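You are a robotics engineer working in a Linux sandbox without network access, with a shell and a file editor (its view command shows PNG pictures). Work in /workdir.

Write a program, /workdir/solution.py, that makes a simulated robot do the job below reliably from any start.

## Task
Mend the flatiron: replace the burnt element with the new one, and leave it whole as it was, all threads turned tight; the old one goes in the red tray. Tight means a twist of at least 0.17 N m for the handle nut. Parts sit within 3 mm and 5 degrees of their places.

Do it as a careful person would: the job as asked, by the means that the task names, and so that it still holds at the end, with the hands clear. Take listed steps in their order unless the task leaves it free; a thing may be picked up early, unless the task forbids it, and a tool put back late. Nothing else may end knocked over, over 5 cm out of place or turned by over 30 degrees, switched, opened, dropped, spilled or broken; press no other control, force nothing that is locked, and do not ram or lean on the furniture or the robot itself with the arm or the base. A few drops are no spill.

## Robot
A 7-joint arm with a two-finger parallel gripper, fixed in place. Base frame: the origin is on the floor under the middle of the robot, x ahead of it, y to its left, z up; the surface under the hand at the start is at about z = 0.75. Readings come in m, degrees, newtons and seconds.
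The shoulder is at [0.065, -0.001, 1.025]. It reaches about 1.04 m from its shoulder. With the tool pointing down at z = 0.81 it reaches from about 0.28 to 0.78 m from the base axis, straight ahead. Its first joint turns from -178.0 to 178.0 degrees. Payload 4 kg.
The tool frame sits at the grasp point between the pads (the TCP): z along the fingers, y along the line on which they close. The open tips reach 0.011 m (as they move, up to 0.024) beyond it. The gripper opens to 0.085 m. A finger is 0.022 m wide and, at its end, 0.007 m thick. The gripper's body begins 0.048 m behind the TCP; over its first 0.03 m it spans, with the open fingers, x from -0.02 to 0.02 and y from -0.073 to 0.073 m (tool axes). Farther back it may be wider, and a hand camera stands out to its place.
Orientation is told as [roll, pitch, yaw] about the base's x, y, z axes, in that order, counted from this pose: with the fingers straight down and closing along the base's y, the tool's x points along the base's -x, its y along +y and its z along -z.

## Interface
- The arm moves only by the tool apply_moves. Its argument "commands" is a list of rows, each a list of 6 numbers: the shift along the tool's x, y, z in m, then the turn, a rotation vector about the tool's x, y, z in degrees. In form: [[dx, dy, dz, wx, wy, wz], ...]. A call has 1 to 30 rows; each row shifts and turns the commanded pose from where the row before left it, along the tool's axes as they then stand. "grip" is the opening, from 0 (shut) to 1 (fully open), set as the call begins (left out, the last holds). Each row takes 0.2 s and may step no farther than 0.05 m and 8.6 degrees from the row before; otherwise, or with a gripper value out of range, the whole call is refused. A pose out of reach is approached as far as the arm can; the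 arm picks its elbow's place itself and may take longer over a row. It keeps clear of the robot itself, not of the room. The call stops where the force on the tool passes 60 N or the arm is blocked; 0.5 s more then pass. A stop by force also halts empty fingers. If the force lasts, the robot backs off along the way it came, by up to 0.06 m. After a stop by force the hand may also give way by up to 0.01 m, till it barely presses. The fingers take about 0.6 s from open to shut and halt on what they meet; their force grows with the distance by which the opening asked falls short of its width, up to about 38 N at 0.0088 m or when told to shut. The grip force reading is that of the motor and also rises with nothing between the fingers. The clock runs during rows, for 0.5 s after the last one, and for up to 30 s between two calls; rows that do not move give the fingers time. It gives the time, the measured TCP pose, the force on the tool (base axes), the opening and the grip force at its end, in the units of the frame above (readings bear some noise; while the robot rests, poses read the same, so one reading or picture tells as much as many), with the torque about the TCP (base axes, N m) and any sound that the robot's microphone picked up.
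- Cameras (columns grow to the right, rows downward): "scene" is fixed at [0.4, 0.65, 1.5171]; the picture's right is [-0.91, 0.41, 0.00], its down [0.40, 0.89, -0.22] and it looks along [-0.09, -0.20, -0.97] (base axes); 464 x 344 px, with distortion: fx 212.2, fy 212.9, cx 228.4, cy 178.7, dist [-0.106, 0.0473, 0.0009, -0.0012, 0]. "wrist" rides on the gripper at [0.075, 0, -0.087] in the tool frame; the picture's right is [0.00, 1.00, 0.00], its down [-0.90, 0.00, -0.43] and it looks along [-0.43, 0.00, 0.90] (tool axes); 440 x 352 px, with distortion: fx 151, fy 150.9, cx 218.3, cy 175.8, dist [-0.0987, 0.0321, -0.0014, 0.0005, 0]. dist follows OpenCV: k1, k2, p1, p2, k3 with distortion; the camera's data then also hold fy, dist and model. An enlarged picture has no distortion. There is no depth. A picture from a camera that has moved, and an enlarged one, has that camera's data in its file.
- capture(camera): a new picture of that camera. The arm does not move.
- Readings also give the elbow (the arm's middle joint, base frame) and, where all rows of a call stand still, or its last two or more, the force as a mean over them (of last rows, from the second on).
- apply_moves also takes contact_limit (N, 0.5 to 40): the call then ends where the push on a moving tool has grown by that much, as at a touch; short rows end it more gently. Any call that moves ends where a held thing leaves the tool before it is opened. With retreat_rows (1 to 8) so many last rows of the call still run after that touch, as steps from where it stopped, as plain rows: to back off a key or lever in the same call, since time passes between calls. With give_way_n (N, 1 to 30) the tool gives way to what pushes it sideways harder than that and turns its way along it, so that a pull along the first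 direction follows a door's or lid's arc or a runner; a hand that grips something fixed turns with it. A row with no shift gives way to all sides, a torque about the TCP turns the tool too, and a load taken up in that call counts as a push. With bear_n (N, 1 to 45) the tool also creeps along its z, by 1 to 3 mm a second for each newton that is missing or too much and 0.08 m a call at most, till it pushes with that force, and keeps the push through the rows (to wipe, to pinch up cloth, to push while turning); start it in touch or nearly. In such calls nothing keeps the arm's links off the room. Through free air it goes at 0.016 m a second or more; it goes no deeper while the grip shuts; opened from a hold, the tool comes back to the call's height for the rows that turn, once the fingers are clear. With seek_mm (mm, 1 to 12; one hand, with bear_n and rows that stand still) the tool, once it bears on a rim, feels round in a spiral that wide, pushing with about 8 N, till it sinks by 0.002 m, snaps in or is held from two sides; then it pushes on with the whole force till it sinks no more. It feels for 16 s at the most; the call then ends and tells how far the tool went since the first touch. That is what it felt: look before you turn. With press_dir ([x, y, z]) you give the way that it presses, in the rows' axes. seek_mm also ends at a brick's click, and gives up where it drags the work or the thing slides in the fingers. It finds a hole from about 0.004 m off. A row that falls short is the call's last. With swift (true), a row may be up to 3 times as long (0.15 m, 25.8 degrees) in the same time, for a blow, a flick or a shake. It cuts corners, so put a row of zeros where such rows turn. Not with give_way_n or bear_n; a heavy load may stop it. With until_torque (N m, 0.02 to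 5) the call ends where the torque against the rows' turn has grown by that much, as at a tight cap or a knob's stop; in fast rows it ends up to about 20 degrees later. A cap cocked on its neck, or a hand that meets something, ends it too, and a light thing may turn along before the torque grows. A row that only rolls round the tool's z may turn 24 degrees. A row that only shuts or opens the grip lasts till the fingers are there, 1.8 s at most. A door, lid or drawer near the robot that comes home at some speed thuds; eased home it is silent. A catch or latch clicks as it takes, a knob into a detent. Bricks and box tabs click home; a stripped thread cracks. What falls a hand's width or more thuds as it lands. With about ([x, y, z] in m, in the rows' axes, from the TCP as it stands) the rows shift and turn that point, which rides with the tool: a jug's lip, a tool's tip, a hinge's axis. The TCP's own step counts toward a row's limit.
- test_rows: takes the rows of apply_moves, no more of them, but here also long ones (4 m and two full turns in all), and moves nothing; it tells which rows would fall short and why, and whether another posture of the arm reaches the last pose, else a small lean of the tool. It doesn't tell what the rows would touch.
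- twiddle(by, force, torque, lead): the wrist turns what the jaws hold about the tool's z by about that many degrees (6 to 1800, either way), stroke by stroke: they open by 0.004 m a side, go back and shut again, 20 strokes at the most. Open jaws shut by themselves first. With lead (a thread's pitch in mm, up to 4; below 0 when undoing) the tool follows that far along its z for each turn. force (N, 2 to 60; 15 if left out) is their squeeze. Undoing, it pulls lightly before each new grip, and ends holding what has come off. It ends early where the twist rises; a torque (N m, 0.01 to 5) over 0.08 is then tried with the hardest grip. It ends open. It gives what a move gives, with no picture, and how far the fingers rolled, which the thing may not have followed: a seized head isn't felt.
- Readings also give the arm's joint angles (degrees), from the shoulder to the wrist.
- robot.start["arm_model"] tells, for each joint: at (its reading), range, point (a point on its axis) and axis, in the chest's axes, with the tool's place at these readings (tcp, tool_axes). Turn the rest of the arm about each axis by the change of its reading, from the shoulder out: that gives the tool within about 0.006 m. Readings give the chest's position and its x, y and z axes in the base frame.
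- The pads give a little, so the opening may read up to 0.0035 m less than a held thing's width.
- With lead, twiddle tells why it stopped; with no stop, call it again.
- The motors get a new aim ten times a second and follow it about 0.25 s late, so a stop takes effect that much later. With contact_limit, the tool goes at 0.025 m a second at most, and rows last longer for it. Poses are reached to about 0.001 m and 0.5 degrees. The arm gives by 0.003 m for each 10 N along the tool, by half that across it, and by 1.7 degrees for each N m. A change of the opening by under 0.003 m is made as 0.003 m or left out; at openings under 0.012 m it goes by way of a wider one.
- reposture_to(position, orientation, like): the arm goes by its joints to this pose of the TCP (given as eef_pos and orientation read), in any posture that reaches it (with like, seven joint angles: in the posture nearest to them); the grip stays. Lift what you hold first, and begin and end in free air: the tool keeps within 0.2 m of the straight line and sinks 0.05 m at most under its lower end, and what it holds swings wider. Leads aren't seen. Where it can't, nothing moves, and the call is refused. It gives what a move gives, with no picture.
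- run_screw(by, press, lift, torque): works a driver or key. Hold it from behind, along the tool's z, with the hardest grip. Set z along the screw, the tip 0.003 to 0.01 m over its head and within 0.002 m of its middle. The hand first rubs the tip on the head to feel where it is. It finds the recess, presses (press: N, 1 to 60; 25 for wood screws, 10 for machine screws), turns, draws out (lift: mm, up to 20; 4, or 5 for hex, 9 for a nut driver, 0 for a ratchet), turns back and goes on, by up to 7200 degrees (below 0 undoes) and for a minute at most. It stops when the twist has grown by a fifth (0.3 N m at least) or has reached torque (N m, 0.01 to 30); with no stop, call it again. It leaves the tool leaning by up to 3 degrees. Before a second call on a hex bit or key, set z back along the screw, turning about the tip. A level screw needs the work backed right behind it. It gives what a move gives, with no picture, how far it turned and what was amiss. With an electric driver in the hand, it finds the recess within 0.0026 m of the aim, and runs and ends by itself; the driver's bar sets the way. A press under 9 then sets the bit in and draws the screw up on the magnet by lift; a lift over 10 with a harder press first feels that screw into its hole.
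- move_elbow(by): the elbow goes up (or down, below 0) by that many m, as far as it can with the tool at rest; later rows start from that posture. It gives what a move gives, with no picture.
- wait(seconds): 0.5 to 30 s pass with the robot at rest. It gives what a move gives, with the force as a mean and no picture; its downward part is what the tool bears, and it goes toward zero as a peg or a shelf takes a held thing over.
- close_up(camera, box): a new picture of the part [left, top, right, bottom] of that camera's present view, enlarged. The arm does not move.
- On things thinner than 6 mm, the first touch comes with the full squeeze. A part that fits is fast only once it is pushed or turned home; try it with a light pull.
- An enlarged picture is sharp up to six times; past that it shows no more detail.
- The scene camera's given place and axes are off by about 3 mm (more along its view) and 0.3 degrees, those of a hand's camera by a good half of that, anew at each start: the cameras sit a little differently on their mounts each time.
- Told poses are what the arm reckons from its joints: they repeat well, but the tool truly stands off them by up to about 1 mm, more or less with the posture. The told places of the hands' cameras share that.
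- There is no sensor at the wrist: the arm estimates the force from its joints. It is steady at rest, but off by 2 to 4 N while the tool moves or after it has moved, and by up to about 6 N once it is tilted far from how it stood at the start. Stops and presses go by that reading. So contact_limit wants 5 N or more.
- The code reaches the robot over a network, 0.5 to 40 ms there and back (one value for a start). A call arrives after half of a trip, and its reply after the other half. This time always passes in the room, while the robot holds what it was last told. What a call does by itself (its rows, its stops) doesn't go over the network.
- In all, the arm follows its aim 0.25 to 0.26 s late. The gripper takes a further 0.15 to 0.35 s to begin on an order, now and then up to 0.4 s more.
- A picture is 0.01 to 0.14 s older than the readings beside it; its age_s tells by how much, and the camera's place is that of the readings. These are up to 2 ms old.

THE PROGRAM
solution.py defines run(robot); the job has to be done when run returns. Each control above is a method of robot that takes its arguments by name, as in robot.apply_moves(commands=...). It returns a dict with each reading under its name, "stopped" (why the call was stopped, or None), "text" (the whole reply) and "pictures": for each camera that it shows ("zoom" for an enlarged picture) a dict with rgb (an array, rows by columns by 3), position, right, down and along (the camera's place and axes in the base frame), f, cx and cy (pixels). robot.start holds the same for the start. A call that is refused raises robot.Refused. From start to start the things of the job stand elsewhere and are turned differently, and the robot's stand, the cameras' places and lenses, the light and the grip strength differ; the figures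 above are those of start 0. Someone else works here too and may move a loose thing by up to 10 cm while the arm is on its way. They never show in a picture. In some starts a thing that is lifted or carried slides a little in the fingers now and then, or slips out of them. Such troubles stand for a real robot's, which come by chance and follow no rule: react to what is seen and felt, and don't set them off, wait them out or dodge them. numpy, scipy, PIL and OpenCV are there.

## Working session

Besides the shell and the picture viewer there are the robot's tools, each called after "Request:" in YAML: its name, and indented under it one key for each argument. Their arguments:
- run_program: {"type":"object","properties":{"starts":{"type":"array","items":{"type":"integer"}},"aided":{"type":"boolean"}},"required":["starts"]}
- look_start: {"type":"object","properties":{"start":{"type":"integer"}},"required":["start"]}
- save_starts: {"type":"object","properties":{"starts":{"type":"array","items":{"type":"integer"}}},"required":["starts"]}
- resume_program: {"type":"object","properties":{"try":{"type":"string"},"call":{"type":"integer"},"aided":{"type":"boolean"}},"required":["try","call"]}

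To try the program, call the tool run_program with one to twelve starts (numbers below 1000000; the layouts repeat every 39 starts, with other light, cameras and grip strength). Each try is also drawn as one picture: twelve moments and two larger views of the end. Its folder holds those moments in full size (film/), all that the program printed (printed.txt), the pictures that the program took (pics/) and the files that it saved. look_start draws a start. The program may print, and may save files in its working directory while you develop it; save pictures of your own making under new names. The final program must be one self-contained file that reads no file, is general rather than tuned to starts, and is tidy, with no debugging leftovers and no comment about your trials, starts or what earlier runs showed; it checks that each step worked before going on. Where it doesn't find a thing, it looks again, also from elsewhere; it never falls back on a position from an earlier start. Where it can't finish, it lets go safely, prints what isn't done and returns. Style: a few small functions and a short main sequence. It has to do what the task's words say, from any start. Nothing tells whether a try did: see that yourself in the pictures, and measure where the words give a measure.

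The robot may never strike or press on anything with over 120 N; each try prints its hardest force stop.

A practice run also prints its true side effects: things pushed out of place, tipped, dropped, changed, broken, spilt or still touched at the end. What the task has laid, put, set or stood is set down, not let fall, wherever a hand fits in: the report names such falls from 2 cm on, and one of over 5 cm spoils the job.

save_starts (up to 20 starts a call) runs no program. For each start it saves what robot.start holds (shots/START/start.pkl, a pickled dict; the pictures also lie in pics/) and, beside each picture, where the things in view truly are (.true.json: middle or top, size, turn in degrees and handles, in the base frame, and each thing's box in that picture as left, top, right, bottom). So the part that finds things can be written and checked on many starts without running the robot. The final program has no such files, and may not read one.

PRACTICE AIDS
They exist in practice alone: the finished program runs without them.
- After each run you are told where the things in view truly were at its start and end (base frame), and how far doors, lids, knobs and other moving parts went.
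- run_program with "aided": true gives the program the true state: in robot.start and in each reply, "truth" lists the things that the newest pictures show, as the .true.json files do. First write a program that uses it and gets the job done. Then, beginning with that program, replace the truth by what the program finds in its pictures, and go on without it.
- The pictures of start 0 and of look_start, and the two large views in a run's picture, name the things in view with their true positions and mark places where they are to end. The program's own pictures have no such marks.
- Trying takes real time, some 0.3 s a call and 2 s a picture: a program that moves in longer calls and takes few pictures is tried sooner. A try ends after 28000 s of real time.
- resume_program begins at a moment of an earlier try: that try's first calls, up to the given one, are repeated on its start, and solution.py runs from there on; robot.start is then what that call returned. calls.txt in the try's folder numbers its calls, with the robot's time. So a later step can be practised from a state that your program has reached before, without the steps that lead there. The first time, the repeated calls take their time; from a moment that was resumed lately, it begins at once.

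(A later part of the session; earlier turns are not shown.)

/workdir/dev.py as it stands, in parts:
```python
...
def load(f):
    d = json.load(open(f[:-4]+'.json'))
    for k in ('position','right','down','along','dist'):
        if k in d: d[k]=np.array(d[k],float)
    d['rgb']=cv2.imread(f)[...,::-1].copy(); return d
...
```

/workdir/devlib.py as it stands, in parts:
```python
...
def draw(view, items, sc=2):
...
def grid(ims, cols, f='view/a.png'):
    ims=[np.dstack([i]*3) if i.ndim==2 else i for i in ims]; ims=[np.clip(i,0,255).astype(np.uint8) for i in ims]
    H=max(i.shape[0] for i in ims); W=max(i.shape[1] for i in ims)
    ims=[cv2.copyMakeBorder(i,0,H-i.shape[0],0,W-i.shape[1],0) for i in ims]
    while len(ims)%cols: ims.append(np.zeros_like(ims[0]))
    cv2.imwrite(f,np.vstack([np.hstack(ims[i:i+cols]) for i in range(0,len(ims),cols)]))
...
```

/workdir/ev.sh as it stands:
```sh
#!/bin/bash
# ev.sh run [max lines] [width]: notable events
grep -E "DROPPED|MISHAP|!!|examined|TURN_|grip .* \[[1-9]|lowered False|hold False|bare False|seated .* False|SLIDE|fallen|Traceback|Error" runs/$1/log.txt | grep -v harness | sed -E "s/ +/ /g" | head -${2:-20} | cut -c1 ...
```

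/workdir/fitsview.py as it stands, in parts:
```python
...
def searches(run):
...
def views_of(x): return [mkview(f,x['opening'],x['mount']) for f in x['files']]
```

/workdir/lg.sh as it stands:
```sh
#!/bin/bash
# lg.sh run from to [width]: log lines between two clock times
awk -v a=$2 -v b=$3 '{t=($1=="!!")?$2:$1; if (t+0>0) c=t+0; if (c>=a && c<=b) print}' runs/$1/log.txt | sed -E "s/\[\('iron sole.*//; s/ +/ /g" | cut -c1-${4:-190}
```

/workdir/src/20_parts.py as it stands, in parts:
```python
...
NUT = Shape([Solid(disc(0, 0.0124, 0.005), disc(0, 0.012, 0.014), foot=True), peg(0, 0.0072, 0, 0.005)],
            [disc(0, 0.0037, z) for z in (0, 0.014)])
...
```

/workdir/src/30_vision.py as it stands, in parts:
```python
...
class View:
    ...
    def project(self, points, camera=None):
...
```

```bash
cd /workdir && for s in 18 26 27; do echo == $s; bash ev.sh 026_start$s 26 210 | sed -E "s/\[\(\[.*//"; done
```

```text
== 18
 41.2 #15 SLIDE_IRON (0.5008 0.4248 0.7500 y-126.0 t0.0) None real 70
 319.0 #162 DROPPED front nut (0.4792 0.4014 0.8677 y-37.2 t0.3)
 327.3 #168 seated front nut False
 334.3 #175 search front nut 3 fallen 7 (0.4777 0.4038 0.8396 y-107.4 t2.1) (0.4773 0.4035 0.8395 y-124.7 t1.3) (0.4770 0.4043 0.8395 y43.2 t4.8) cpu 5.9 
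 334.3 #175 examined front nut True (0.4777 0.4038 0.8396 y-37.4 t2.1)
 459.7 #244 DROPPED pressure plate (0.5121 0.3939 0.8682 y-125.5 t0.1)
 471.2 #255 search pressure plate 3 fallen 4 (0.5339 0.3692 0.7583 y-147.4 t12.7) (0.5339 0.3692 0.7583 y-147.4 t12.7) (0.5339 0.3692 0.7583 y-147.4 t12.7) cpu 14.0 
 471.2 #255 examined pressure plate True (0.5339 0.3692 0.7583 y-147.4 t12.7)
 536.2 #281 DROPPED burnt element (0.5461 0.4343 0.8631 y-125.5 t4.0)
 551.4 #292 search burnt element 3 fallen 4 (0.5776 0.4631 0.7630 y-116.3 t8.2) (0.5776 0.4631 0.7630 y-116.3 t8.3) (0.5776 0.4631 0.7630 y-116.3 t8.3) cpu 13.8 
 551.4 #292 examined burnt element True (0.5776 0.4631 0.7630 y-116.3 t8.2)
== 26
 169.3 #78 DROPPED rear nut (0.4418 0.5453 0.8686 y-26.2 t0.3)
 177.4 #84 seated rear nut False
 184.6 #91 search rear nut 3 fallen 2 (0.3791 0.5722 0.7620 y-111.6 t90.3) (0.3713 0.5751 0.7494 y54.0 t6.4) cpu 5.8 
 196.9 #97 search rear nut 3 fallen 3 (0.3622 0.5795 0.7626 y68.1 t88.6) (0.3699 0.5770 0.7540 y104.3 t6.8) (0.3726 0.5748 0.7468 y98.7 t1.5) cpu 7.1 
 196.9 #97 examined rear nut True (0.3622 0.5795 0.7623 y-111.8 t90.0)
 196.9 #97 grip rear nut [3] hand (0.3605 0.5805 0.7796 y158.7 t30.0) twist -84
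 217.7 #102 TURN_UP rear nut real 319
 241.6 #114 search rear nut 3 fallen 2 (0.3089 0.4698 0.7629 y10.2 t91.8) (0.3089 0.4697 0.7629 y10.2 t91.8) cpu 5.2 
 241.6 #114 examined rear nut True (0.3089 0.4698 0.7623 y-169.8 t90.0)
 241.6 #114 grip rear nut [1] hand (0.3123 0.4500 0.7796 y100.5 t30.0) twist -140
 261.3 #119 TURN_UP rear nut real 367
 431.4 #205 DROPPED front nut (0.4402 0.4556 0.8678 y-29.8 t0.2)
 439.4 #211 seated front nut False
 446.1 #218 search front nut 3 fallen 6 (0.5327 0.4663 0.7639 y33.6 t177.4) (0.5327 0.4663 0.7639 y-74.6 t177.5) (0.5327 0.4663 0.7639 y-158.2 t177.1) cpu 5.7 
 457.6 #224 search front nut 3 fallen 5 (0.5327 0.4661 0.7635 y35.3 t175.6) (0.5326 0.4661 0.7635 y30.7 t176.0) (0.5326 0.4661 0.7636 y-71.3 t175.3) cpu 6.3 
 457.6 #224 examined front nut True (0.5327 0.4661 0.7640 y-29.7 t180.0)
 457.6 #224 grip front nut [4] hand (0.5359 0.4574 0.7777 y110.3 t30.0) twist -114
 481.7 #230 TURN_UP front nut real 718
 507.3 #242 search front nut 3 fallen 4 (0.3046 0.4538 0.7633 y-161.0 t87.4) (0.2982 0.4716 0.7685 y19.0 t94.7) (0.3027 0.4610 0.7645 y121.0 t173.6) cpu 5.3 
 507.3 #242 examined front nut True (0.3046 0.4538 0.7623 y-161.1 t90.0)
 507.3 #242 grip front nut [1] hand (0.2988 0.4729 0.7797 y-69.8 t30.1) twist 47
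 515.4 #243 MISHAP the arm was held up on its way
 523.1 #250 search front nut 3 fallen 8 (0.3048 0.4537 0.7628 y-160.9 t87.4) (0.2982 0.4715 0.7661 y19.3 t94.3) (0.2984 0.4717 0.7649 y19.0 t93.9) cpu 5.7 
 523.1 #250 examined front nut True (0.3048 0.4537 0.7623 y-161.0 t90.0)
 523.1 #250 grip front nut [3] hand (0.3061 0.4520 0.7797 y-72.4 t30.1) twist 46
 540.7 #255 TURN_UP front nut real 797
== 27
 40.5 #15 SLIDE_IRON (0.5063 0.4201 0.7500 y-122.5 t0.0) None real 70
 341.4 #165 DROPPED front nut (0.4732 0.3659 0.8686 y-38.2 t0.1)
 349.5 #171 seated front nut False
 356.1 #178 search front nut 3 fallen 8 (0.4583 0.3464 0.8035 y31.5 t179.3) (0.4585 0.3465 0.8035 y-67.7 t178.5) (0.4583 0.3464 0.7862 y-119.8 t0.6) cpu 5.9 
 356.1 #178 examined front nut True (0.4583 0.3464 0.8035 y-38.5 t179.3)
 356.1 #178 grip front nut [5] hand (0.4582 0.3465 0.8175 y61.5 t0.7) twist -160
 378.8 #184 TURN_UP front nut real 574
 409.7 #197 search front nut 3 fallen 5 (0.1934 0.5239 0.7637 y161.8 t179.1) (0.1935 0.5239 0.7637 y33.3 t179.4) (0.1934 0.5239 0.7637 y-50.3 t178.9) cpu 7.0 
 409.7 #197 examined front nut True (0.1934 0.5239 0.7640 y-48.2 t180.0)
 409.7 #197 grip front nut [4] hand (0.1865 0.5177 0.7777 y41.8 t30.0) twist 146
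 431.3 #202 TURN_UP front nut real 648
 454.2 #214 search front nut 3 fallen 2 (0.2170 0.5036 0.7633 y-140.5 t86.0) (0.2051 0.5186 0.7665 y39.2 t96.6) cpu 5.8 
 454.2 #214 examined front nut True (0.2170 0.5036 0.7623 y-140.3 t90.0)
 454.2 #214 grip front nut [1] hand (0.2039 0.5186 0.7797 y-51.4 t30.0) twist 54
 472.8 #219 TURN_UP front nut real 698
 538.2 #253 DROPPED handle (0.5093 0.4450 0.8677 y-122.5 t0.1)
 549.6 #264 search handle 3 fallen 10 (0.5169 0.4299 0.7999 y-132.8 t88.1) (0.5171 0.4297 0.8008 y-132.8 t89.6) (0.5171 0.4297 0.8008 y-132.8 t89.6) cpu 18.5 
 549.6 #264 examined handle True (0.5169 0.4299 0.7999 y-132.8 t88.1)
 549.6 #264 grip handle [6] hand (0.5338 0.4768 0.8180 y-42.9 t28.1) twist 92
 569.8 #265 MISHAP the arm was held up on its way
 576.5 #272 search handle 3 fallen 10 (0.5171 0.4298 0.8003 y-132.8 t89.2) (0.5171 0.4298 0.8003 y-132.8 t89.2) (0.5172 0.4297 0.8007 y-132.8 t89.9) cpu 19.7 
 576.5 #272 examined handle True (0.5171 0.4298 0.8003 y-132.8 t89.2)
 576.5 #272 grip handle [8] hand (0.5500 0.4620 0.8177 y-42.7 t30.8) twist 94
 598.1 #273 MISHAP the arm was held up on its way
 604.7 #280 search handle 3 fallen 10 (0.5169 0.4299 0.8003 y-132.7 t88.2) (0.5170 0.4297 0.8002 y-132.7 t89.1) (0.5171 0.4297 0.8005 y-132.7 t89.4) cpu 17.5 
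 604.7 #280 examined handle True (0.5169 0.4299 0.8003 y-132.7 t88.2)
```

```bash
cd /workdir && for s in 28 29 30 33; do echo == $s; bash ev.sh 026_start$s 60 210 | sed -E "s/\[\(\[.*//" | grep -v " search \|seated" | cut -c1-140| head -24; done; m(){ grep -E " #($2) " runs/026_start$1/moves.txt | sed -E 's/ N\[.*//' | cut -c1-260; }; m 26 "243|268"; m 27 "265|273"; m 29 "321"; m 33 "205"
```

```text
== 28
 38.4 #15 SLIDE_IRON (0.5154 0.4015 0.7500 y-137.6 t0.0) None real 68
 335.6 #164 DROPPED front nut (0.4543 0.3832 0.8680 y-38.6 t0.5)
 349.0 #175 examined front nut True (0.4191 0.3966 0.7640 y-40.2 t180.0)
 349.0 #175 grip front nut [4] hand (0.4100 0.3950 0.7777 y9.8 t30.0) twist 141
 375.0 #181 TURN_UP front nut real 601
 397.7 #193 examined front nut True (0.5453 0.2547 0.7623 y158.6 t90.0)
 397.7 #193 grip front nut [2] hand (0.5488 0.2641 0.7793 y-111.4 t0.6) twist 40
 415.8 #198 TURN_UP front nut real 651
 441.3 #210 examined front nut True (0.5468 0.2581 0.7623 y-39.6 t90.0)
 441.3 #210 grip front nut [1] hand (0.5344 0.2424 0.7796 y49.5 t30.0) twist -158
 460.7 #215 TURN_UP front nut real 702
 569.1 #271 DROPPED hood (0.5066 0.4049 0.8694 y-136.8 t0.1)
 605.0 #290 examined hood True (0.4256 0.4769 0.7905 y-120.9 t180.0)
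 605.0 #290 grip hood [9] hand (0.3931 0.4225 0.7929 y-120.9 t35.0) twist 7
 !! 630.2 #294 apply_moves n1 {'grip': 0.0} p[0.3932, 0.4236, 0.7928] o[-0.3, 35.1, -121.3] F[0.7, -0.6, 0.4] M[0.16, 0.03, 0.04] w0.0 q3 -4
 630.2 #294 MISHAP the arm stopped in row 1: the held thing left the tool
 660.0 #309 examined hood True (0.4628 0.5355 0.7939 y-122.3 t177.6)
 660.0 #309 grip hood [9] hand (0.4288 0.4819 0.7955 y-120.6 t35.8) twist 7
 !! 683.3 #313 apply_moves n1 {'grip': 0.0} p[0.429, 0.4824, 0.7958] o[2.8, 35.5, -120.5] F[0.7, -1.8, 0.7] M[0.07, -0.03, 0.0] w0.0107 q3 -
 683.3 #313 MISHAP the arm stopped in row 1: the held thing left the tool
 713.4 #329 examined hood True (0.4963 0.5942 0.7934 y-124.3 t177.5)
 713.4 #329 grip hood [9] hand (0.4605 0.5418 0.7950 y-122.6 t35.8) twist 4
 737.3 #333 MISHAP the fingers missed the hood
 747.3 #342 examined hood True (0.5219 0.6477 0.7905 y-124.5 t180.0)
== 29
 41.3 #15 SLIDE_IRON (0.5762 0.3727 0.7500 y164.8 t0.0) None real 71
 186.1 #90 DROPPED rear nut (0.6299 0.3493 0.8672 y-47.2 t0.1)
 203.3 #103 examined rear nut True (0.6499 0.3204 0.8046 y-47.1 t177.0)
 203.3 #103 grip rear nut [4] hand (0.6469 0.3113 0.8182 y66.3 t31.3) twist -142
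 225.6 #109 TURN_UP rear nut real 327
 247.8 #121 examined rear nut True (0.5329 0.2557 0.7649 y73.0 t87.1)
 247.8 #121 grip rear nut [1] hand (0.5511 0.2499 0.7832 y163.4 t27.1) twist -44
 265.6 #126 TURN_UP rear nut real 381
 432.7 #212 DROPPED front nut (0.5613 0.3797 0.8670 y-41.2 t0.1)
 446.6 #223 examined front nut True (0.5616 0.3796 0.8401 y-42.7 t3.0)
 615.7 #309 DROPPED burnt element (0.5579 0.4021 0.8687 y164.8 t0.1)
 629.6 #320 examined burnt element True (0.5759 0.4444 0.7653 y-170.3 t164.1)
 629.6 #320 grip burnt element [3] hand (0.6436 0.4566 0.7751 y-179.7 t31.9) twist -38
 644.9 #321 MISHAP the arm was held up on its way
 651.8 #328 examined burnt element True (0.5759 0.4444 0.7655 y-170.3 t164.1)
 651.8 #328 grip burnt element [2] hand (0.6436 0.4566 0.7754 y0.3 t31.7) twist 142
 664.7 #329 MISHAP the arm was held up on its way
 673.0 #336 examined burnt element True (0.5760 0.4441 0.7648 y-170.4 t165.8)
 673.0 #336 grip burnt element [3] hand (0.6438 0.4560 0.7743 y-178.8 t31.4) twist -37
 684.6 #337 MISHAP the arm was held up on its way
 691.5 #344 examined burnt element True (0.5759 0.4444 0.7653 y-170.3 t164.0)
 691.5 #344 grip burnt element [2] hand (0.6436 0.4566 0.7751 y0.1 t31.9) twist 142
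 704.3 #345 MISHAP the arm was held up on its way
 712.5 #352 examined burnt element True (0.5759 0.4446 0.7654 y-170.3 t163.8)
== 30
 164.6 #78 DROPPED rear nut (0.5894 0.3499 0.8679 y-47.1 t0.2)
 180.9 #91 examined rear nut True (0.6006 0.4082 0.7501 y-45.6 t13.1)
 196.5 #95 MISHAP the fingers met something by the rear nut
 203.8 #102 examined rear nut True (0.6005 0.4075 0.7497 y-102.2 t10.2)
 221.3 #106 MISHAP the fingers met something by the rear nut
 230.0 #113 examined rear nut True (0.5998 0.4079 0.7496 y-72.9 t9.8)
 245.0 #117 MISHAP the fingers met something by the rear nut
 254.4 #124 examined rear nut True (0.6011 0.4080 0.7497 y115.5 t13.6)
 269.0 #128 MISHAP the fingers met something by the rear nut
 276.0 #135 examined rear nut True (0.6005 0.4075 0.7497 y-150.3 t10.0)
 429.1 #213 DROPPED front nut (0.4888 0.3312 0.8677 y-43.2 t0.4)
 445.2 #226 examined front nut False (0.4885 0.3313 0.8677 y-43.2 t0.4)
 484.7 #247 examined front nut False (0.4885 0.3313 0.8677 y-43.2 t0.4)
 519.0 #259 examined front nut False (0.4885 0.3313 0.8677 y-43.2 t0.4)
 519.0 #259 MISHAP can't find the front nut
 531.4 #266 examined front nut False (0.4885 0.3313 0.8677 y-43.2 t0.4)
 574.0 #287 MISHAP can't find the front nut
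 602.1 #300 examined front nut False (0.4885 0.3313 0.8677 y-43.2 t0.4)
 646.9 #321 MISHAP can't find the front nut
 664.1 #328 examined front nut False (0.4885 0.3313 0.8677 y-43.2 t0.4)
 688.6 #343 examined front nut False (0.4885 0.3313 0.8677 y-43.2 t0.4)
 712.7 #355 examined front nut False (0.4885 0.3313 0.8677 y-43.2 t0.4)
 755.0 #373 examined front nut False (0.4885 0.3313 0.8677 y-43.2 t0.4)
 755.0 #373 MISHAP can't find the front nut
== 33
 384.8 #193 DROPPED hood (0.4618 0.4804 0.8689 y-170.1 t0.2)
 397.2 #204 examined hood True (0.4642 0.4623 0.7967 y173.3 t48.1)
 397.2 #204 grip hood [2] hand (0.4617 0.5024 0.8327 y-108.6 t48.1) twist 20
 419.1 #205 MISHAP the arm was held up on its way
 425.7 #212 examined hood True (0.4642 0.4623 0.7969 y173.4 t48.1)
 425.7 #212 grip hood [6] hand (0.4615 0.5024 0.8330 y71.5 t48.1) twist -160
 448.5 #213 MISHAP the arm was held up on its way
 457.9 #220 examined hood True (0.4641 0.4622 0.7973 y173.5 t48.3)
 477.2 #221 MISHAP the arm was held up on its way
 484.0 #228 examined hood True (0.4640 0.4624 0.7970 y173.4 t48.1)
 484.0 #228 grip hood [3] hand (0.4613 0.5025 0.8331 y-45.8 t48.1) twist 83
 502.4 #229 MISHAP the arm was held up on its way
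 509.1 #236 examined hood True (0.4640 0.4623 0.7969 y173.4 t48.2)
 509.1 #236 grip hood [7] hand (0.4614 0.5024 0.8329 y134.3 t48.2) twist -97
 528.3 #237 MISHAP the arm was held up on its way
515.4 #243 apply_moves n12 {'grip': 0.4764705882352941} p[0.322, 0.4868, 1.0304] o[-1.5, -21.1, -84.2] F[1.3, 1.8, -1.3] M[-0.53, 0.02, 0.08] w0.0412 q3 21.9 q7 -142.0  
566.9 #268 apply_moves n11 {'grip': 0.4764705882352941} p[0.3353, 0.4734, 1.0305] o[0.3, -20.6, -92.4] F[0.5, 0.6, -1.1] M[-0.28, 0.04, 0.09] w0.0412 q3 44.7 q7 -140.9  
569.8 #265 apply_moves n17 {'grip': 0.46470588235294114} p[0.579, 0.3588, 1.0291] o[0.0, -1.4, -130.7] F[0.2, -1.1, -0.7] M[0.09, 0.36, -0.15] w0.04 q3 -102.4 q7 175.2  
598.1 #273 apply_moves n17 {'grip': 0.46470588235294114} p[0.5791, 0.3662, 1.0293] o[0.3, 3.8, -124.0] F[-1.0, -0.1, -1.2] M[-0.16, 0.03, -0.2] w0.04 q3 -115.8 q7 175.1  
644.9 #321 apply_moves n12 {'grip': 1.0} p[0.6582, 0.4127, 1.0291] o[1.7, 12.0, -160.1] F[1.8, -2.3, 1.2] M[0.18, 0.4, 0.15] w0.0847 q3 -56.2 q7 -17.5  
419.1 #205 apply_moves n14 {'grip': 0.6588235294117647} p[0.4797, 0.5297, 1.0298] o[21.4, -7.5, -104.3] F[0.4, -0.6, 0.4] M[-0.04, -0.05, 0.08] w0.0564 q3 -11.4 q7 24.0  
```

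```bash
cd /workdir && for f in runs/0{18,19,22,23,24,25,26}*/log.txt; do awk -v f=$f '/PICK_UP/{p=$0} /PUT_ON|THREAD_ON|SET_DOWN|LAY /{s=$3} /PICK_UP/{s="pick"} /^   !!.*left the tool/{ if ($0 !~ /grip.: 0.0/) {split(p,a," "); print substr(f,6,11), a[4], a[5], "dt", $2-a[1], s, $5,$6,$7,$8,$9,$10,$11, "w" substr($0, index($0," w0")+2,6)} }' $f; done | cut -c1-170; grep -h "hold True" runs/02[35]*/log.txt | awk '{n=NF; x=$(n-6); z=$(n-4); p=$(n-2); if (x*x>4 || z*z>4 || p*p>9) print}' | cut -c1-100 | head -30
```

```text
018_start39 burnt element dt 15.5 pick n19 {'contact_limit': 12} p[0.4274, 0.3488, 0.8358] o[0.1, w0.0 q3
018_start40 handle None dt 26.1 pick n13 {'contact_limit': 12} p[0.5358, 0.3079, 0.8779] o[0.0, w0.0 q3
022_start39 rear nut dt 113.5 pick n16 {} p[0.3994, 0.3427, 0.898] o[0.0, 0.1, w0.0 q3
022_start39 handle None dt 10.3 pick n13 {'contact_limit': 12} p[0.3623, 0.3154, 0.8871] o[-0.1, w0.0 q3
022_start39 hood None dt 30.9 pick n23 {} p[0.204, 0.5027, 0.923] o[0.1, 0.0, w0.0 q3
023_start39 front nut dt 12.3 THREAD_ON n22 {} p[0.1946, 0.4098, 0.8979] o[-0.1, 0.0, w0.0 q3
023_start60 pressure plate dt 46.4 THREAD_ON n6 {} p[0.4783, 0.2405, 0.9013] o[0.3, -0.1, w0.0 q3
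025_start10 handle None dt 13.4 pick n6 {} p[0.5068, 0.2891, 0.8928] o[0.0, 0.3, w0.0 q3
025_start14 burnt element dt 12.9 pick n19 {'contact_limit': 12} p[0.5355, 0.4533, 0.8256] o[0.0, w0.0 q3
025_start25 handle None dt 11.4 pick n13 {'contact_limit': 12} p[0.4081, 0.5244, 0.911] o[0.1, w0.0 q3
026_start28 hood None dt 29.3 pick n2 {'contact_limit': 6} p[0.4862, 0.5951, 0.7885] o[0.1, w0.0 q3
 435.2 #232   hold True burnt element -1.1 -0.1 -3.9 0.0 0.6 -0.1 0.026
 541.6 #295   hold True hood 2.5 0.2 -2.9 0.2 -3.4 -0.0 0.04
 544.7 #298   hold True hood 2.6 0.2 -3.0 0.2 -3.9 0.1 0.04
 741.2 #425   hold True rear nut -1.7 0.2 2.4 0.0 3.7 0.0 0.0249
 308.6 #152   hold True front nut -1.0 0.3 2.1 0.0 0.2 -0.3 0.0244
1000.7 #585   hold True front nut -3.6 0.0 2.6 -0.2 3.8 0.2 0.0244
 806.3 #400   hold True front nut -2.0 0.3 2.2 -0.2 4.2 -0.0 0.0248
 817.8 #402   hold True front nut -2.1 0.3 2.3 -0.2 4.4 -0.2 0.0244
 893.8 #443   hold True hood 1.5 0.2 -2.7 0.0 -2.5 1.4 0.04
1551.5 #840   hold True front nut -2.5 0.4 2.5 -0.1 3.7 0.0 0.024
 455.4 #254   hold True new element -1.9 -0.1 -2.7 0.0 0.3 0.0 0.026
 458.3 #257   hold True new element -1.8 -0.1 -2.9 -0.1 0.7 0.1 0.026
 683.4 #338   hold True handle 1.0 -0.2 2.1 -0.1 0.1 -0.0 0.0241
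 688.5 #342   hold True handle 0.9 -0.4 2.2 -0.3 0.2 -0.0 0.0241
 691.6 #345   hold True handle 0.9 -0.4 2.1 -0.3 0.2 -0.0 0.0241
 727.1 #363   hold True rear nut -0.4 -0.1 2.4 0.2 0.5 -0.1 0.0248
 899.0 #477   hold True front nut -1.0 -0.2 2.3 -0.0 0.1 0.1 0.0248
 658.6 #348   hold True rear nut -0.8 0.1 2.3 0.1 0.4 -0.2 0.0249
 824.9 #453   hold True front nut -0.6 0.1 2.1 0.1 0.3 -0.1 0.0243
 826.3 #464   hold True front nut -0.9 0.2 2.3 -0.0 0.3 -0.1 0.025
 830.5 #468   hold True front nut -0.9 0.1 2.5 -0.2 0.5 -0.2 0.025
 439.3 #212   hold True pressure plate 0.2 0.1 -7.9 -0.1 -0.5 0.2 0.0141
 499.1 #249   hold True new element -2.2 0.1 -3.3 -0.1 0.6 -0.2 0.026
 509.4 #254   hold True new element -5.5 0.1 -5.0 0.0 1.0 0.0 0.026
 512.6 #257   hold True new element -0.6 0.3 -2.2 0.0 1.0 0.2 0.026
 518.2 #263   hold True new element -0.5 0.4 -2.1 -0.2 1.1 0.1 0.026
 521.2 #266   hold True new element -0.4 0.4 -2.2 -0.4 1.1 0.1 0.026
 558.7 #284   hold True pressure plate 0.3 0.1 -4.7 -0.3 -0.1 0.3 0.0141
 564.8 #287   hold True pressure plate 0.4 0.1 -4.8 -0.2 -0.2 0.3 0.0141
 193.0 #90   hold True rear nut -1.0 0.2 2.1 -0.1 0.3 -0.1 0.0248awk: fatal: cannot open file `runs/019*/log.txt' for reading: No such file or directory
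```

```bash
cd /workdir && bash lg.sh 026_start30 170 205 260; grep -E " #(9[2-6]) " runs/026_start30/moves.txt | cut -c1-250; bash ev.sh 026_start30 80 170 | sed -E "s/\[\(\[.*//" | awk '$1>276 && $1<430'; python3 - <<'E'
from fitsview import *
S=searches('runs/026_start30'); x=S[0]
print([t for t in x['truth'] if 'nut' in t['name']])
V=views_of(x); at=x['found'][0]; ims=[]
for v in V:
    im=draw(v,[(NUT,at)],4); c=(v.project(at[:3,3])*4).astype(int); ims.append(im[max(0,c[1]-200):c[1]+200,max(0,c[0]-200):c[0]+200])
grid(ims,3)
E
```

```text
 174.1 #84 fit ['FLAT'] score 0.80 moved -0.1 0.1 -0.6 -0.0 0.0 0.1 (0.5427 0.3337 0.7494 y-171.7 t0.0) 
 174.1 #84 fit ['SNUG'] score 0.47 moved 1.1 0.0 -0.0 -0.0 0.0 -0.0 (0.5871 0.3401 0.8384 y-171.7 t0.0) 
 174.1 #84 seated rear nut False
 175.1 #85 PICK_UP rear nut None real 260
 180.9 #91 search rear nut 3 fallen 9 (0.6006 0.4082 0.7501 y-55.4 t13.1) (0.5988 0.4080 0.7500 y28.8 t9.4) (0.5994 0.4063 0.7501 y-70.2 t3.1) cpu 5.6 [([0.599, 0.406, 0.757], -125.0, 0), ([0.497, 0.327, 0.846], -172.0, 0)]
 180.9 #91 examined rear nut True (0.6006 0.4082 0.7501 y-45.6 t13.1)
 180.9 #91 grip rear nut [0] hand (0.5964 0.4029 0.7793 y-100.2 t13.1) twist 43
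 196.5 #95 MISHAP the fingers met something by the rear nut
the fingers met something by the rear nut
 196.5 #95 LEAVE_HOLD None real 287
 197.2 #96 PICK_UP rear nut None real 288
 203.8 #102 search rear nut 3 fallen 11 (0.6005 0.4075 0.7497 y-102.2 t10.2) (0.6001 0.4071 0.7496 y167.0 t8.0) (0.6002 0.4079 0.7496 y-10.5 t10.3) cpu 6.7 [([0.599, 0.406, 0.757], -125.0, 0), ([0.497, 0.327, 0.846], -171.0, 0)]
 203.8 #102 examined rear nut True (0.6005 0.4075 0.7497 y-102.2 t10.2)
 203.8 #102 grip rear nut [0] hand (0.5963 0.4042 0.7792 y-72.3 t10.2) twist 71
190.6 #92 apply_moves n11 {'grip': 0.4764705882352941} p[0.5821, 0.3849, 0.9105] o[6.2, 11.6, -100.2] F[0.6, -1.1, -0.3] M[0.16, 0.18, -0.06] w0.0408 q3 -43.3 q7 22.8   N[(-125.0, 0.757), (-172.0, 0.846)]
191.3 #93 apply_moves n1 {} p[0.5824, 0.3851, 0.8776] o[6.2, 11.6, -100.2] F[0.5, -1.3, -0.4] M[0.28, 0.1, -0.07] w0.0408 q3 -41.8 q7 21.7   N[(-125.0, 0.757), (-172.0, 0.846)]
195.4 #94 apply_moves n21 {'contact_limit': 8} p[0.593, 0.3975, 0.8104] o[6.7, 11.6, -100.3] F[1.0, -1.5, -0.3] M[0.28, 0.24, 0.08] w0.0408 q3 -37.9 q7 19.8 stopped in row 17: the force on the tool changed by as much as was asked; the commanded pose 
196.5 #95 apply_moves n2 {} p[0.5823, 0.3846, 0.8756] o[6.2, 11.5, -100.4] F[-0.3, -2.3, -0.9] M[0.34, 0.09, -0.09] w0.0408 q3 -40.5 q7 22.0   N[(-125.0, 0.757), (-171.0, 0.846)]
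197.2 #96 apply_moves n1 {} p[0.5821, 0.3845, 0.9091] o[6.2, 11.5, -100.4] F[0.8, -0.9, -0.5] M[0.17, 0.14, 0.13] w0.0408 q3 -41.4 q7 23.4   N[(-125.0, 0.757), (-171.0, 0.846)]
 429.1 #213 DROPPED front nut (0.4888 0.3312 0.8677 y-43.2 t0.4)
[{'name': 'handle nut', 'centre': [0.599, 0.406, 0.757], 'size': [0.025, 0.025, 0.014], 'yaw': -125.0, 'tilt': 0, 'foot_top_z': [0.75, 0.764]}, {'name': 'handle nut', 'centre': [0.497, 0.327, 0.846], 'size': [0.025, 0.025, 0.014], 'yaw': -172.0, 'tilt': 0, 'foot_top_z': [0.839, 0.853]}]
```

```bash
cd /workdir && m(){ grep -E " #($2) " runs/026_start$1/moves.txt | sed -E 's/ N\[.*//; s/ F\[.* q3/ q3/' | cut -c1-200; }; m 27 "24[5-9]|25[0-9]|26[0-9]|27[0-3]"; echo; m 26 "23[5-9]|24[0-5]"; python3 - <<'E'
import pickle
r=pickle.load(open('/workdir/shots/0/start.pkl','rb')); print(r['arm_model'])
E
```

```text
527.7 #245 apply_moves n6 {} p[0.479, 0.3756, 0.9093] o[-0.1, -0.1, -122.4] q3 -96.8 q7 152.2  
529.7 #247 apply_moves n4 {'grip': 0.47058823529411764} p[0.5067, 0.4195, 0.9097] o[0.0, 0.2, -122.5] q3 -94.0 q7 159.3  
530.6 #248 apply_moves n1 {} p[0.5068, 0.4192, 0.8715] o[0.0, 0.2, -122.5] q3 -93.5 q7 157.6  
532.1 #249 apply_moves n5 {'contact_limit': 8} p[0.5073, 0.4189, 0.8469] o[0.0, 0.2, -122.5] q3 -92.3 q7 156.9  
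533.3 #250 apply_moves n1 {'grip': 0.0} p[0.5073, 0.4189, 0.8471] o[0.0, -0.3, -122.5] q3 -92.2 q7 157.3  
536.4 #251 apply_moves n13 {'contact_limit': 12} p[0.5071, 0.4196, 0.9112] o[0.0, -0.3, -122.4] q3 -94.5 q7 159.8  
537.1 #252 apply_moves n1 {} p[0.507, 0.4197, 0.9257] o[0.0, -0.3, -122.4] q3 -94.7 q7 160.6  
538.2 #253 apply_moves n1 {} p[0.5092, 0.4451, 0.9262] o[0.1, 0.0, -122.5] q3 -93.3 q7 162.6  
539.7 #254 apply_moves n3 {'grip': 0.4235294117647059} p[0.5094, 0.4449, 0.9264] o[0.1, 0.0, -122.5] q3 -93.3 q7 162.6  
540.9 #255 apply_moves n1 {'grip': 0.0} p[0.5094, 0.4449, 0.9264] o[0.1, 0.0, -122.5] q3 -93.3 q7 162.6  
542.0 #256 apply_moves n1 {'grip': 0.16470588235294117} p[0.5094, 0.4449, 0.9264] o[0.1, 0.0, -122.5] q3 -93.3 q7 162.6  
543.1 #257 apply_moves n3 {} p[0.5088, 0.4458, 0.9666] o[0.1, 0.0, -122.5] q3 -93.3 q7 165.5  
543.9 #258 apply_moves n1 {} p[0.5088, 0.4457, 0.9661] o[0.1, 0.0, -122.5] q3 -93.3 q7 165.5  
545.8 #259 apply_moves n7 {} p[0.4164, 0.522, 1.0301] o[0.4, -0.1, -135.5] q3 -90.1 q7 148.8  
547.6 #261 apply_moves n6 {} p[0.4292, 0.3659, 1.0296] o[-0.1, -0.1, -135.4] q3 -90.9 q7 140.6  
549.6 #263 apply_moves n6 {} p[0.5849, 0.3512, 1.0295] o[0.0, -0.1, -135.3] q3 -82.9 q7 171.5  
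569.8 #265 apply_moves n17 {'grip': 0.46470588235294114} p[0.579, 0.3588, 1.0291] o[0.0, -1.4, -130.7] q3 -102.4 q7 175.2  
570.5 #266 apply_moves n1 {} p[0.5791, 0.3588, 1.0291] o[0.1, -1.4, -130.8] q3 -102.3 q7 175.2  
572.8 #267 apply_moves n8 {} p[0.4082, 0.5258, 1.0296] o[0.2, 0.1, -134.1] q3 -89.7 q7 148.7  
574.6 #269 apply_moves n6 {} p[0.4242, 0.3707, 1.0305] o[0.1, 0.2, -134.1] q3 -92.5 q7 140.3  
576.5 #271 apply_moves n6 {} p[0.5796, 0.3585, 1.0296] o[0.1, 0.0, -134.6] q3 -84.2 q7 171.0  
598.1 #273 apply_moves n17 {'grip': 0.46470588235294114} p[0.5791, 0.3662, 1.0293] o[0.3, 3.8, -124.0] q3 -115.8 q7 175.1  

498.6 #235 apply_moves n5 {} p[0.3203, 0.409, 0.91] o[0.1, 59.8, -70.0] q3 -57.3 q7 -55.0  
499.3 #236 apply_moves n1 {} p[0.3204, 0.4091, 0.9095] o[0.0, 60.1, -70.0] q3 -57.4 q7 -54.9  
503.7 #237 apply_moves n15 {} p[0.195, 0.517, 1.0302] o[0.0, -0.1, -117.5] q3 44.5 q7 -175.3  
505.5 #239 apply_moves n6 {} p[0.2558, 0.3719, 1.0302] o[-0.3, 0.0, -117.6] q3 51.0 q7 -162.5  
507.3 #241 apply_moves n6 {} p[0.4084, 0.405, 1.03] o[0.1, -0.2, -117.8] q3 57.5 q7 -143.9  
515.4 #243 apply_moves n12 {'grip': 0.4764705882352941} p[0.322, 0.4868, 1.0304] o[-1.5, -21.1, -84.2] q3 21.9 q7 -142.0  
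516.1 #244 apply_moves n1 {} p[0.3218, 0.4868, 1.0302] o[-1.5, -21.1, -84.2] q3 22.1 q7 -142.0  
518.3 #245 apply_moves n8 {} p[0.1959, 0.516, 1.03] o[-0.1, 0.1, -117.5] q3 57.1 q7 -169.7  
{'at': [79.74, 20.01, -2.12, 85.05, 0.77, 74.99, 98.15], 'range': [[-175.0, 175.0], [-126.0, 126.0], [-175.0, 175.0], [2.0, 145.0], [-175.0, 175.0], [-117.0, 117.0], [-175.0, 175.0]], 'point': [[0.06, 0.0, -0.1284], [0.0653, -0.001, 0.0], [0.0844, 0.0687, 0.1977], [0.0909, 0.1405, 0.3954], [0.1129, 0.3407, 0.3414], [0.1271, 0.442, 0.3139], [0.1269, 0.4419, 0.1465]], 'axis': [[0.0, 0.0, 1.0], [-0.984, 0.1781, 0.0], [-0.0609, -0.3367, -0.9396], [-0.9895, 0.1438, 0.0127], [-0.1356, -0.9562, 0.2596], [-0.9901, 0.1404, -0.0003], [-0.0002, 0.0007, 1.0]], 'slides': [False, False, False, False, False, False, False], 'tcp': [0.1269, 0.4418, 0.0044], 'tool_axes': [[-1.0, -0.0014, -0.0002], [-0.0014, 1.0, -0.0007], [0.0002, -0.0007, -1.0]]}
```

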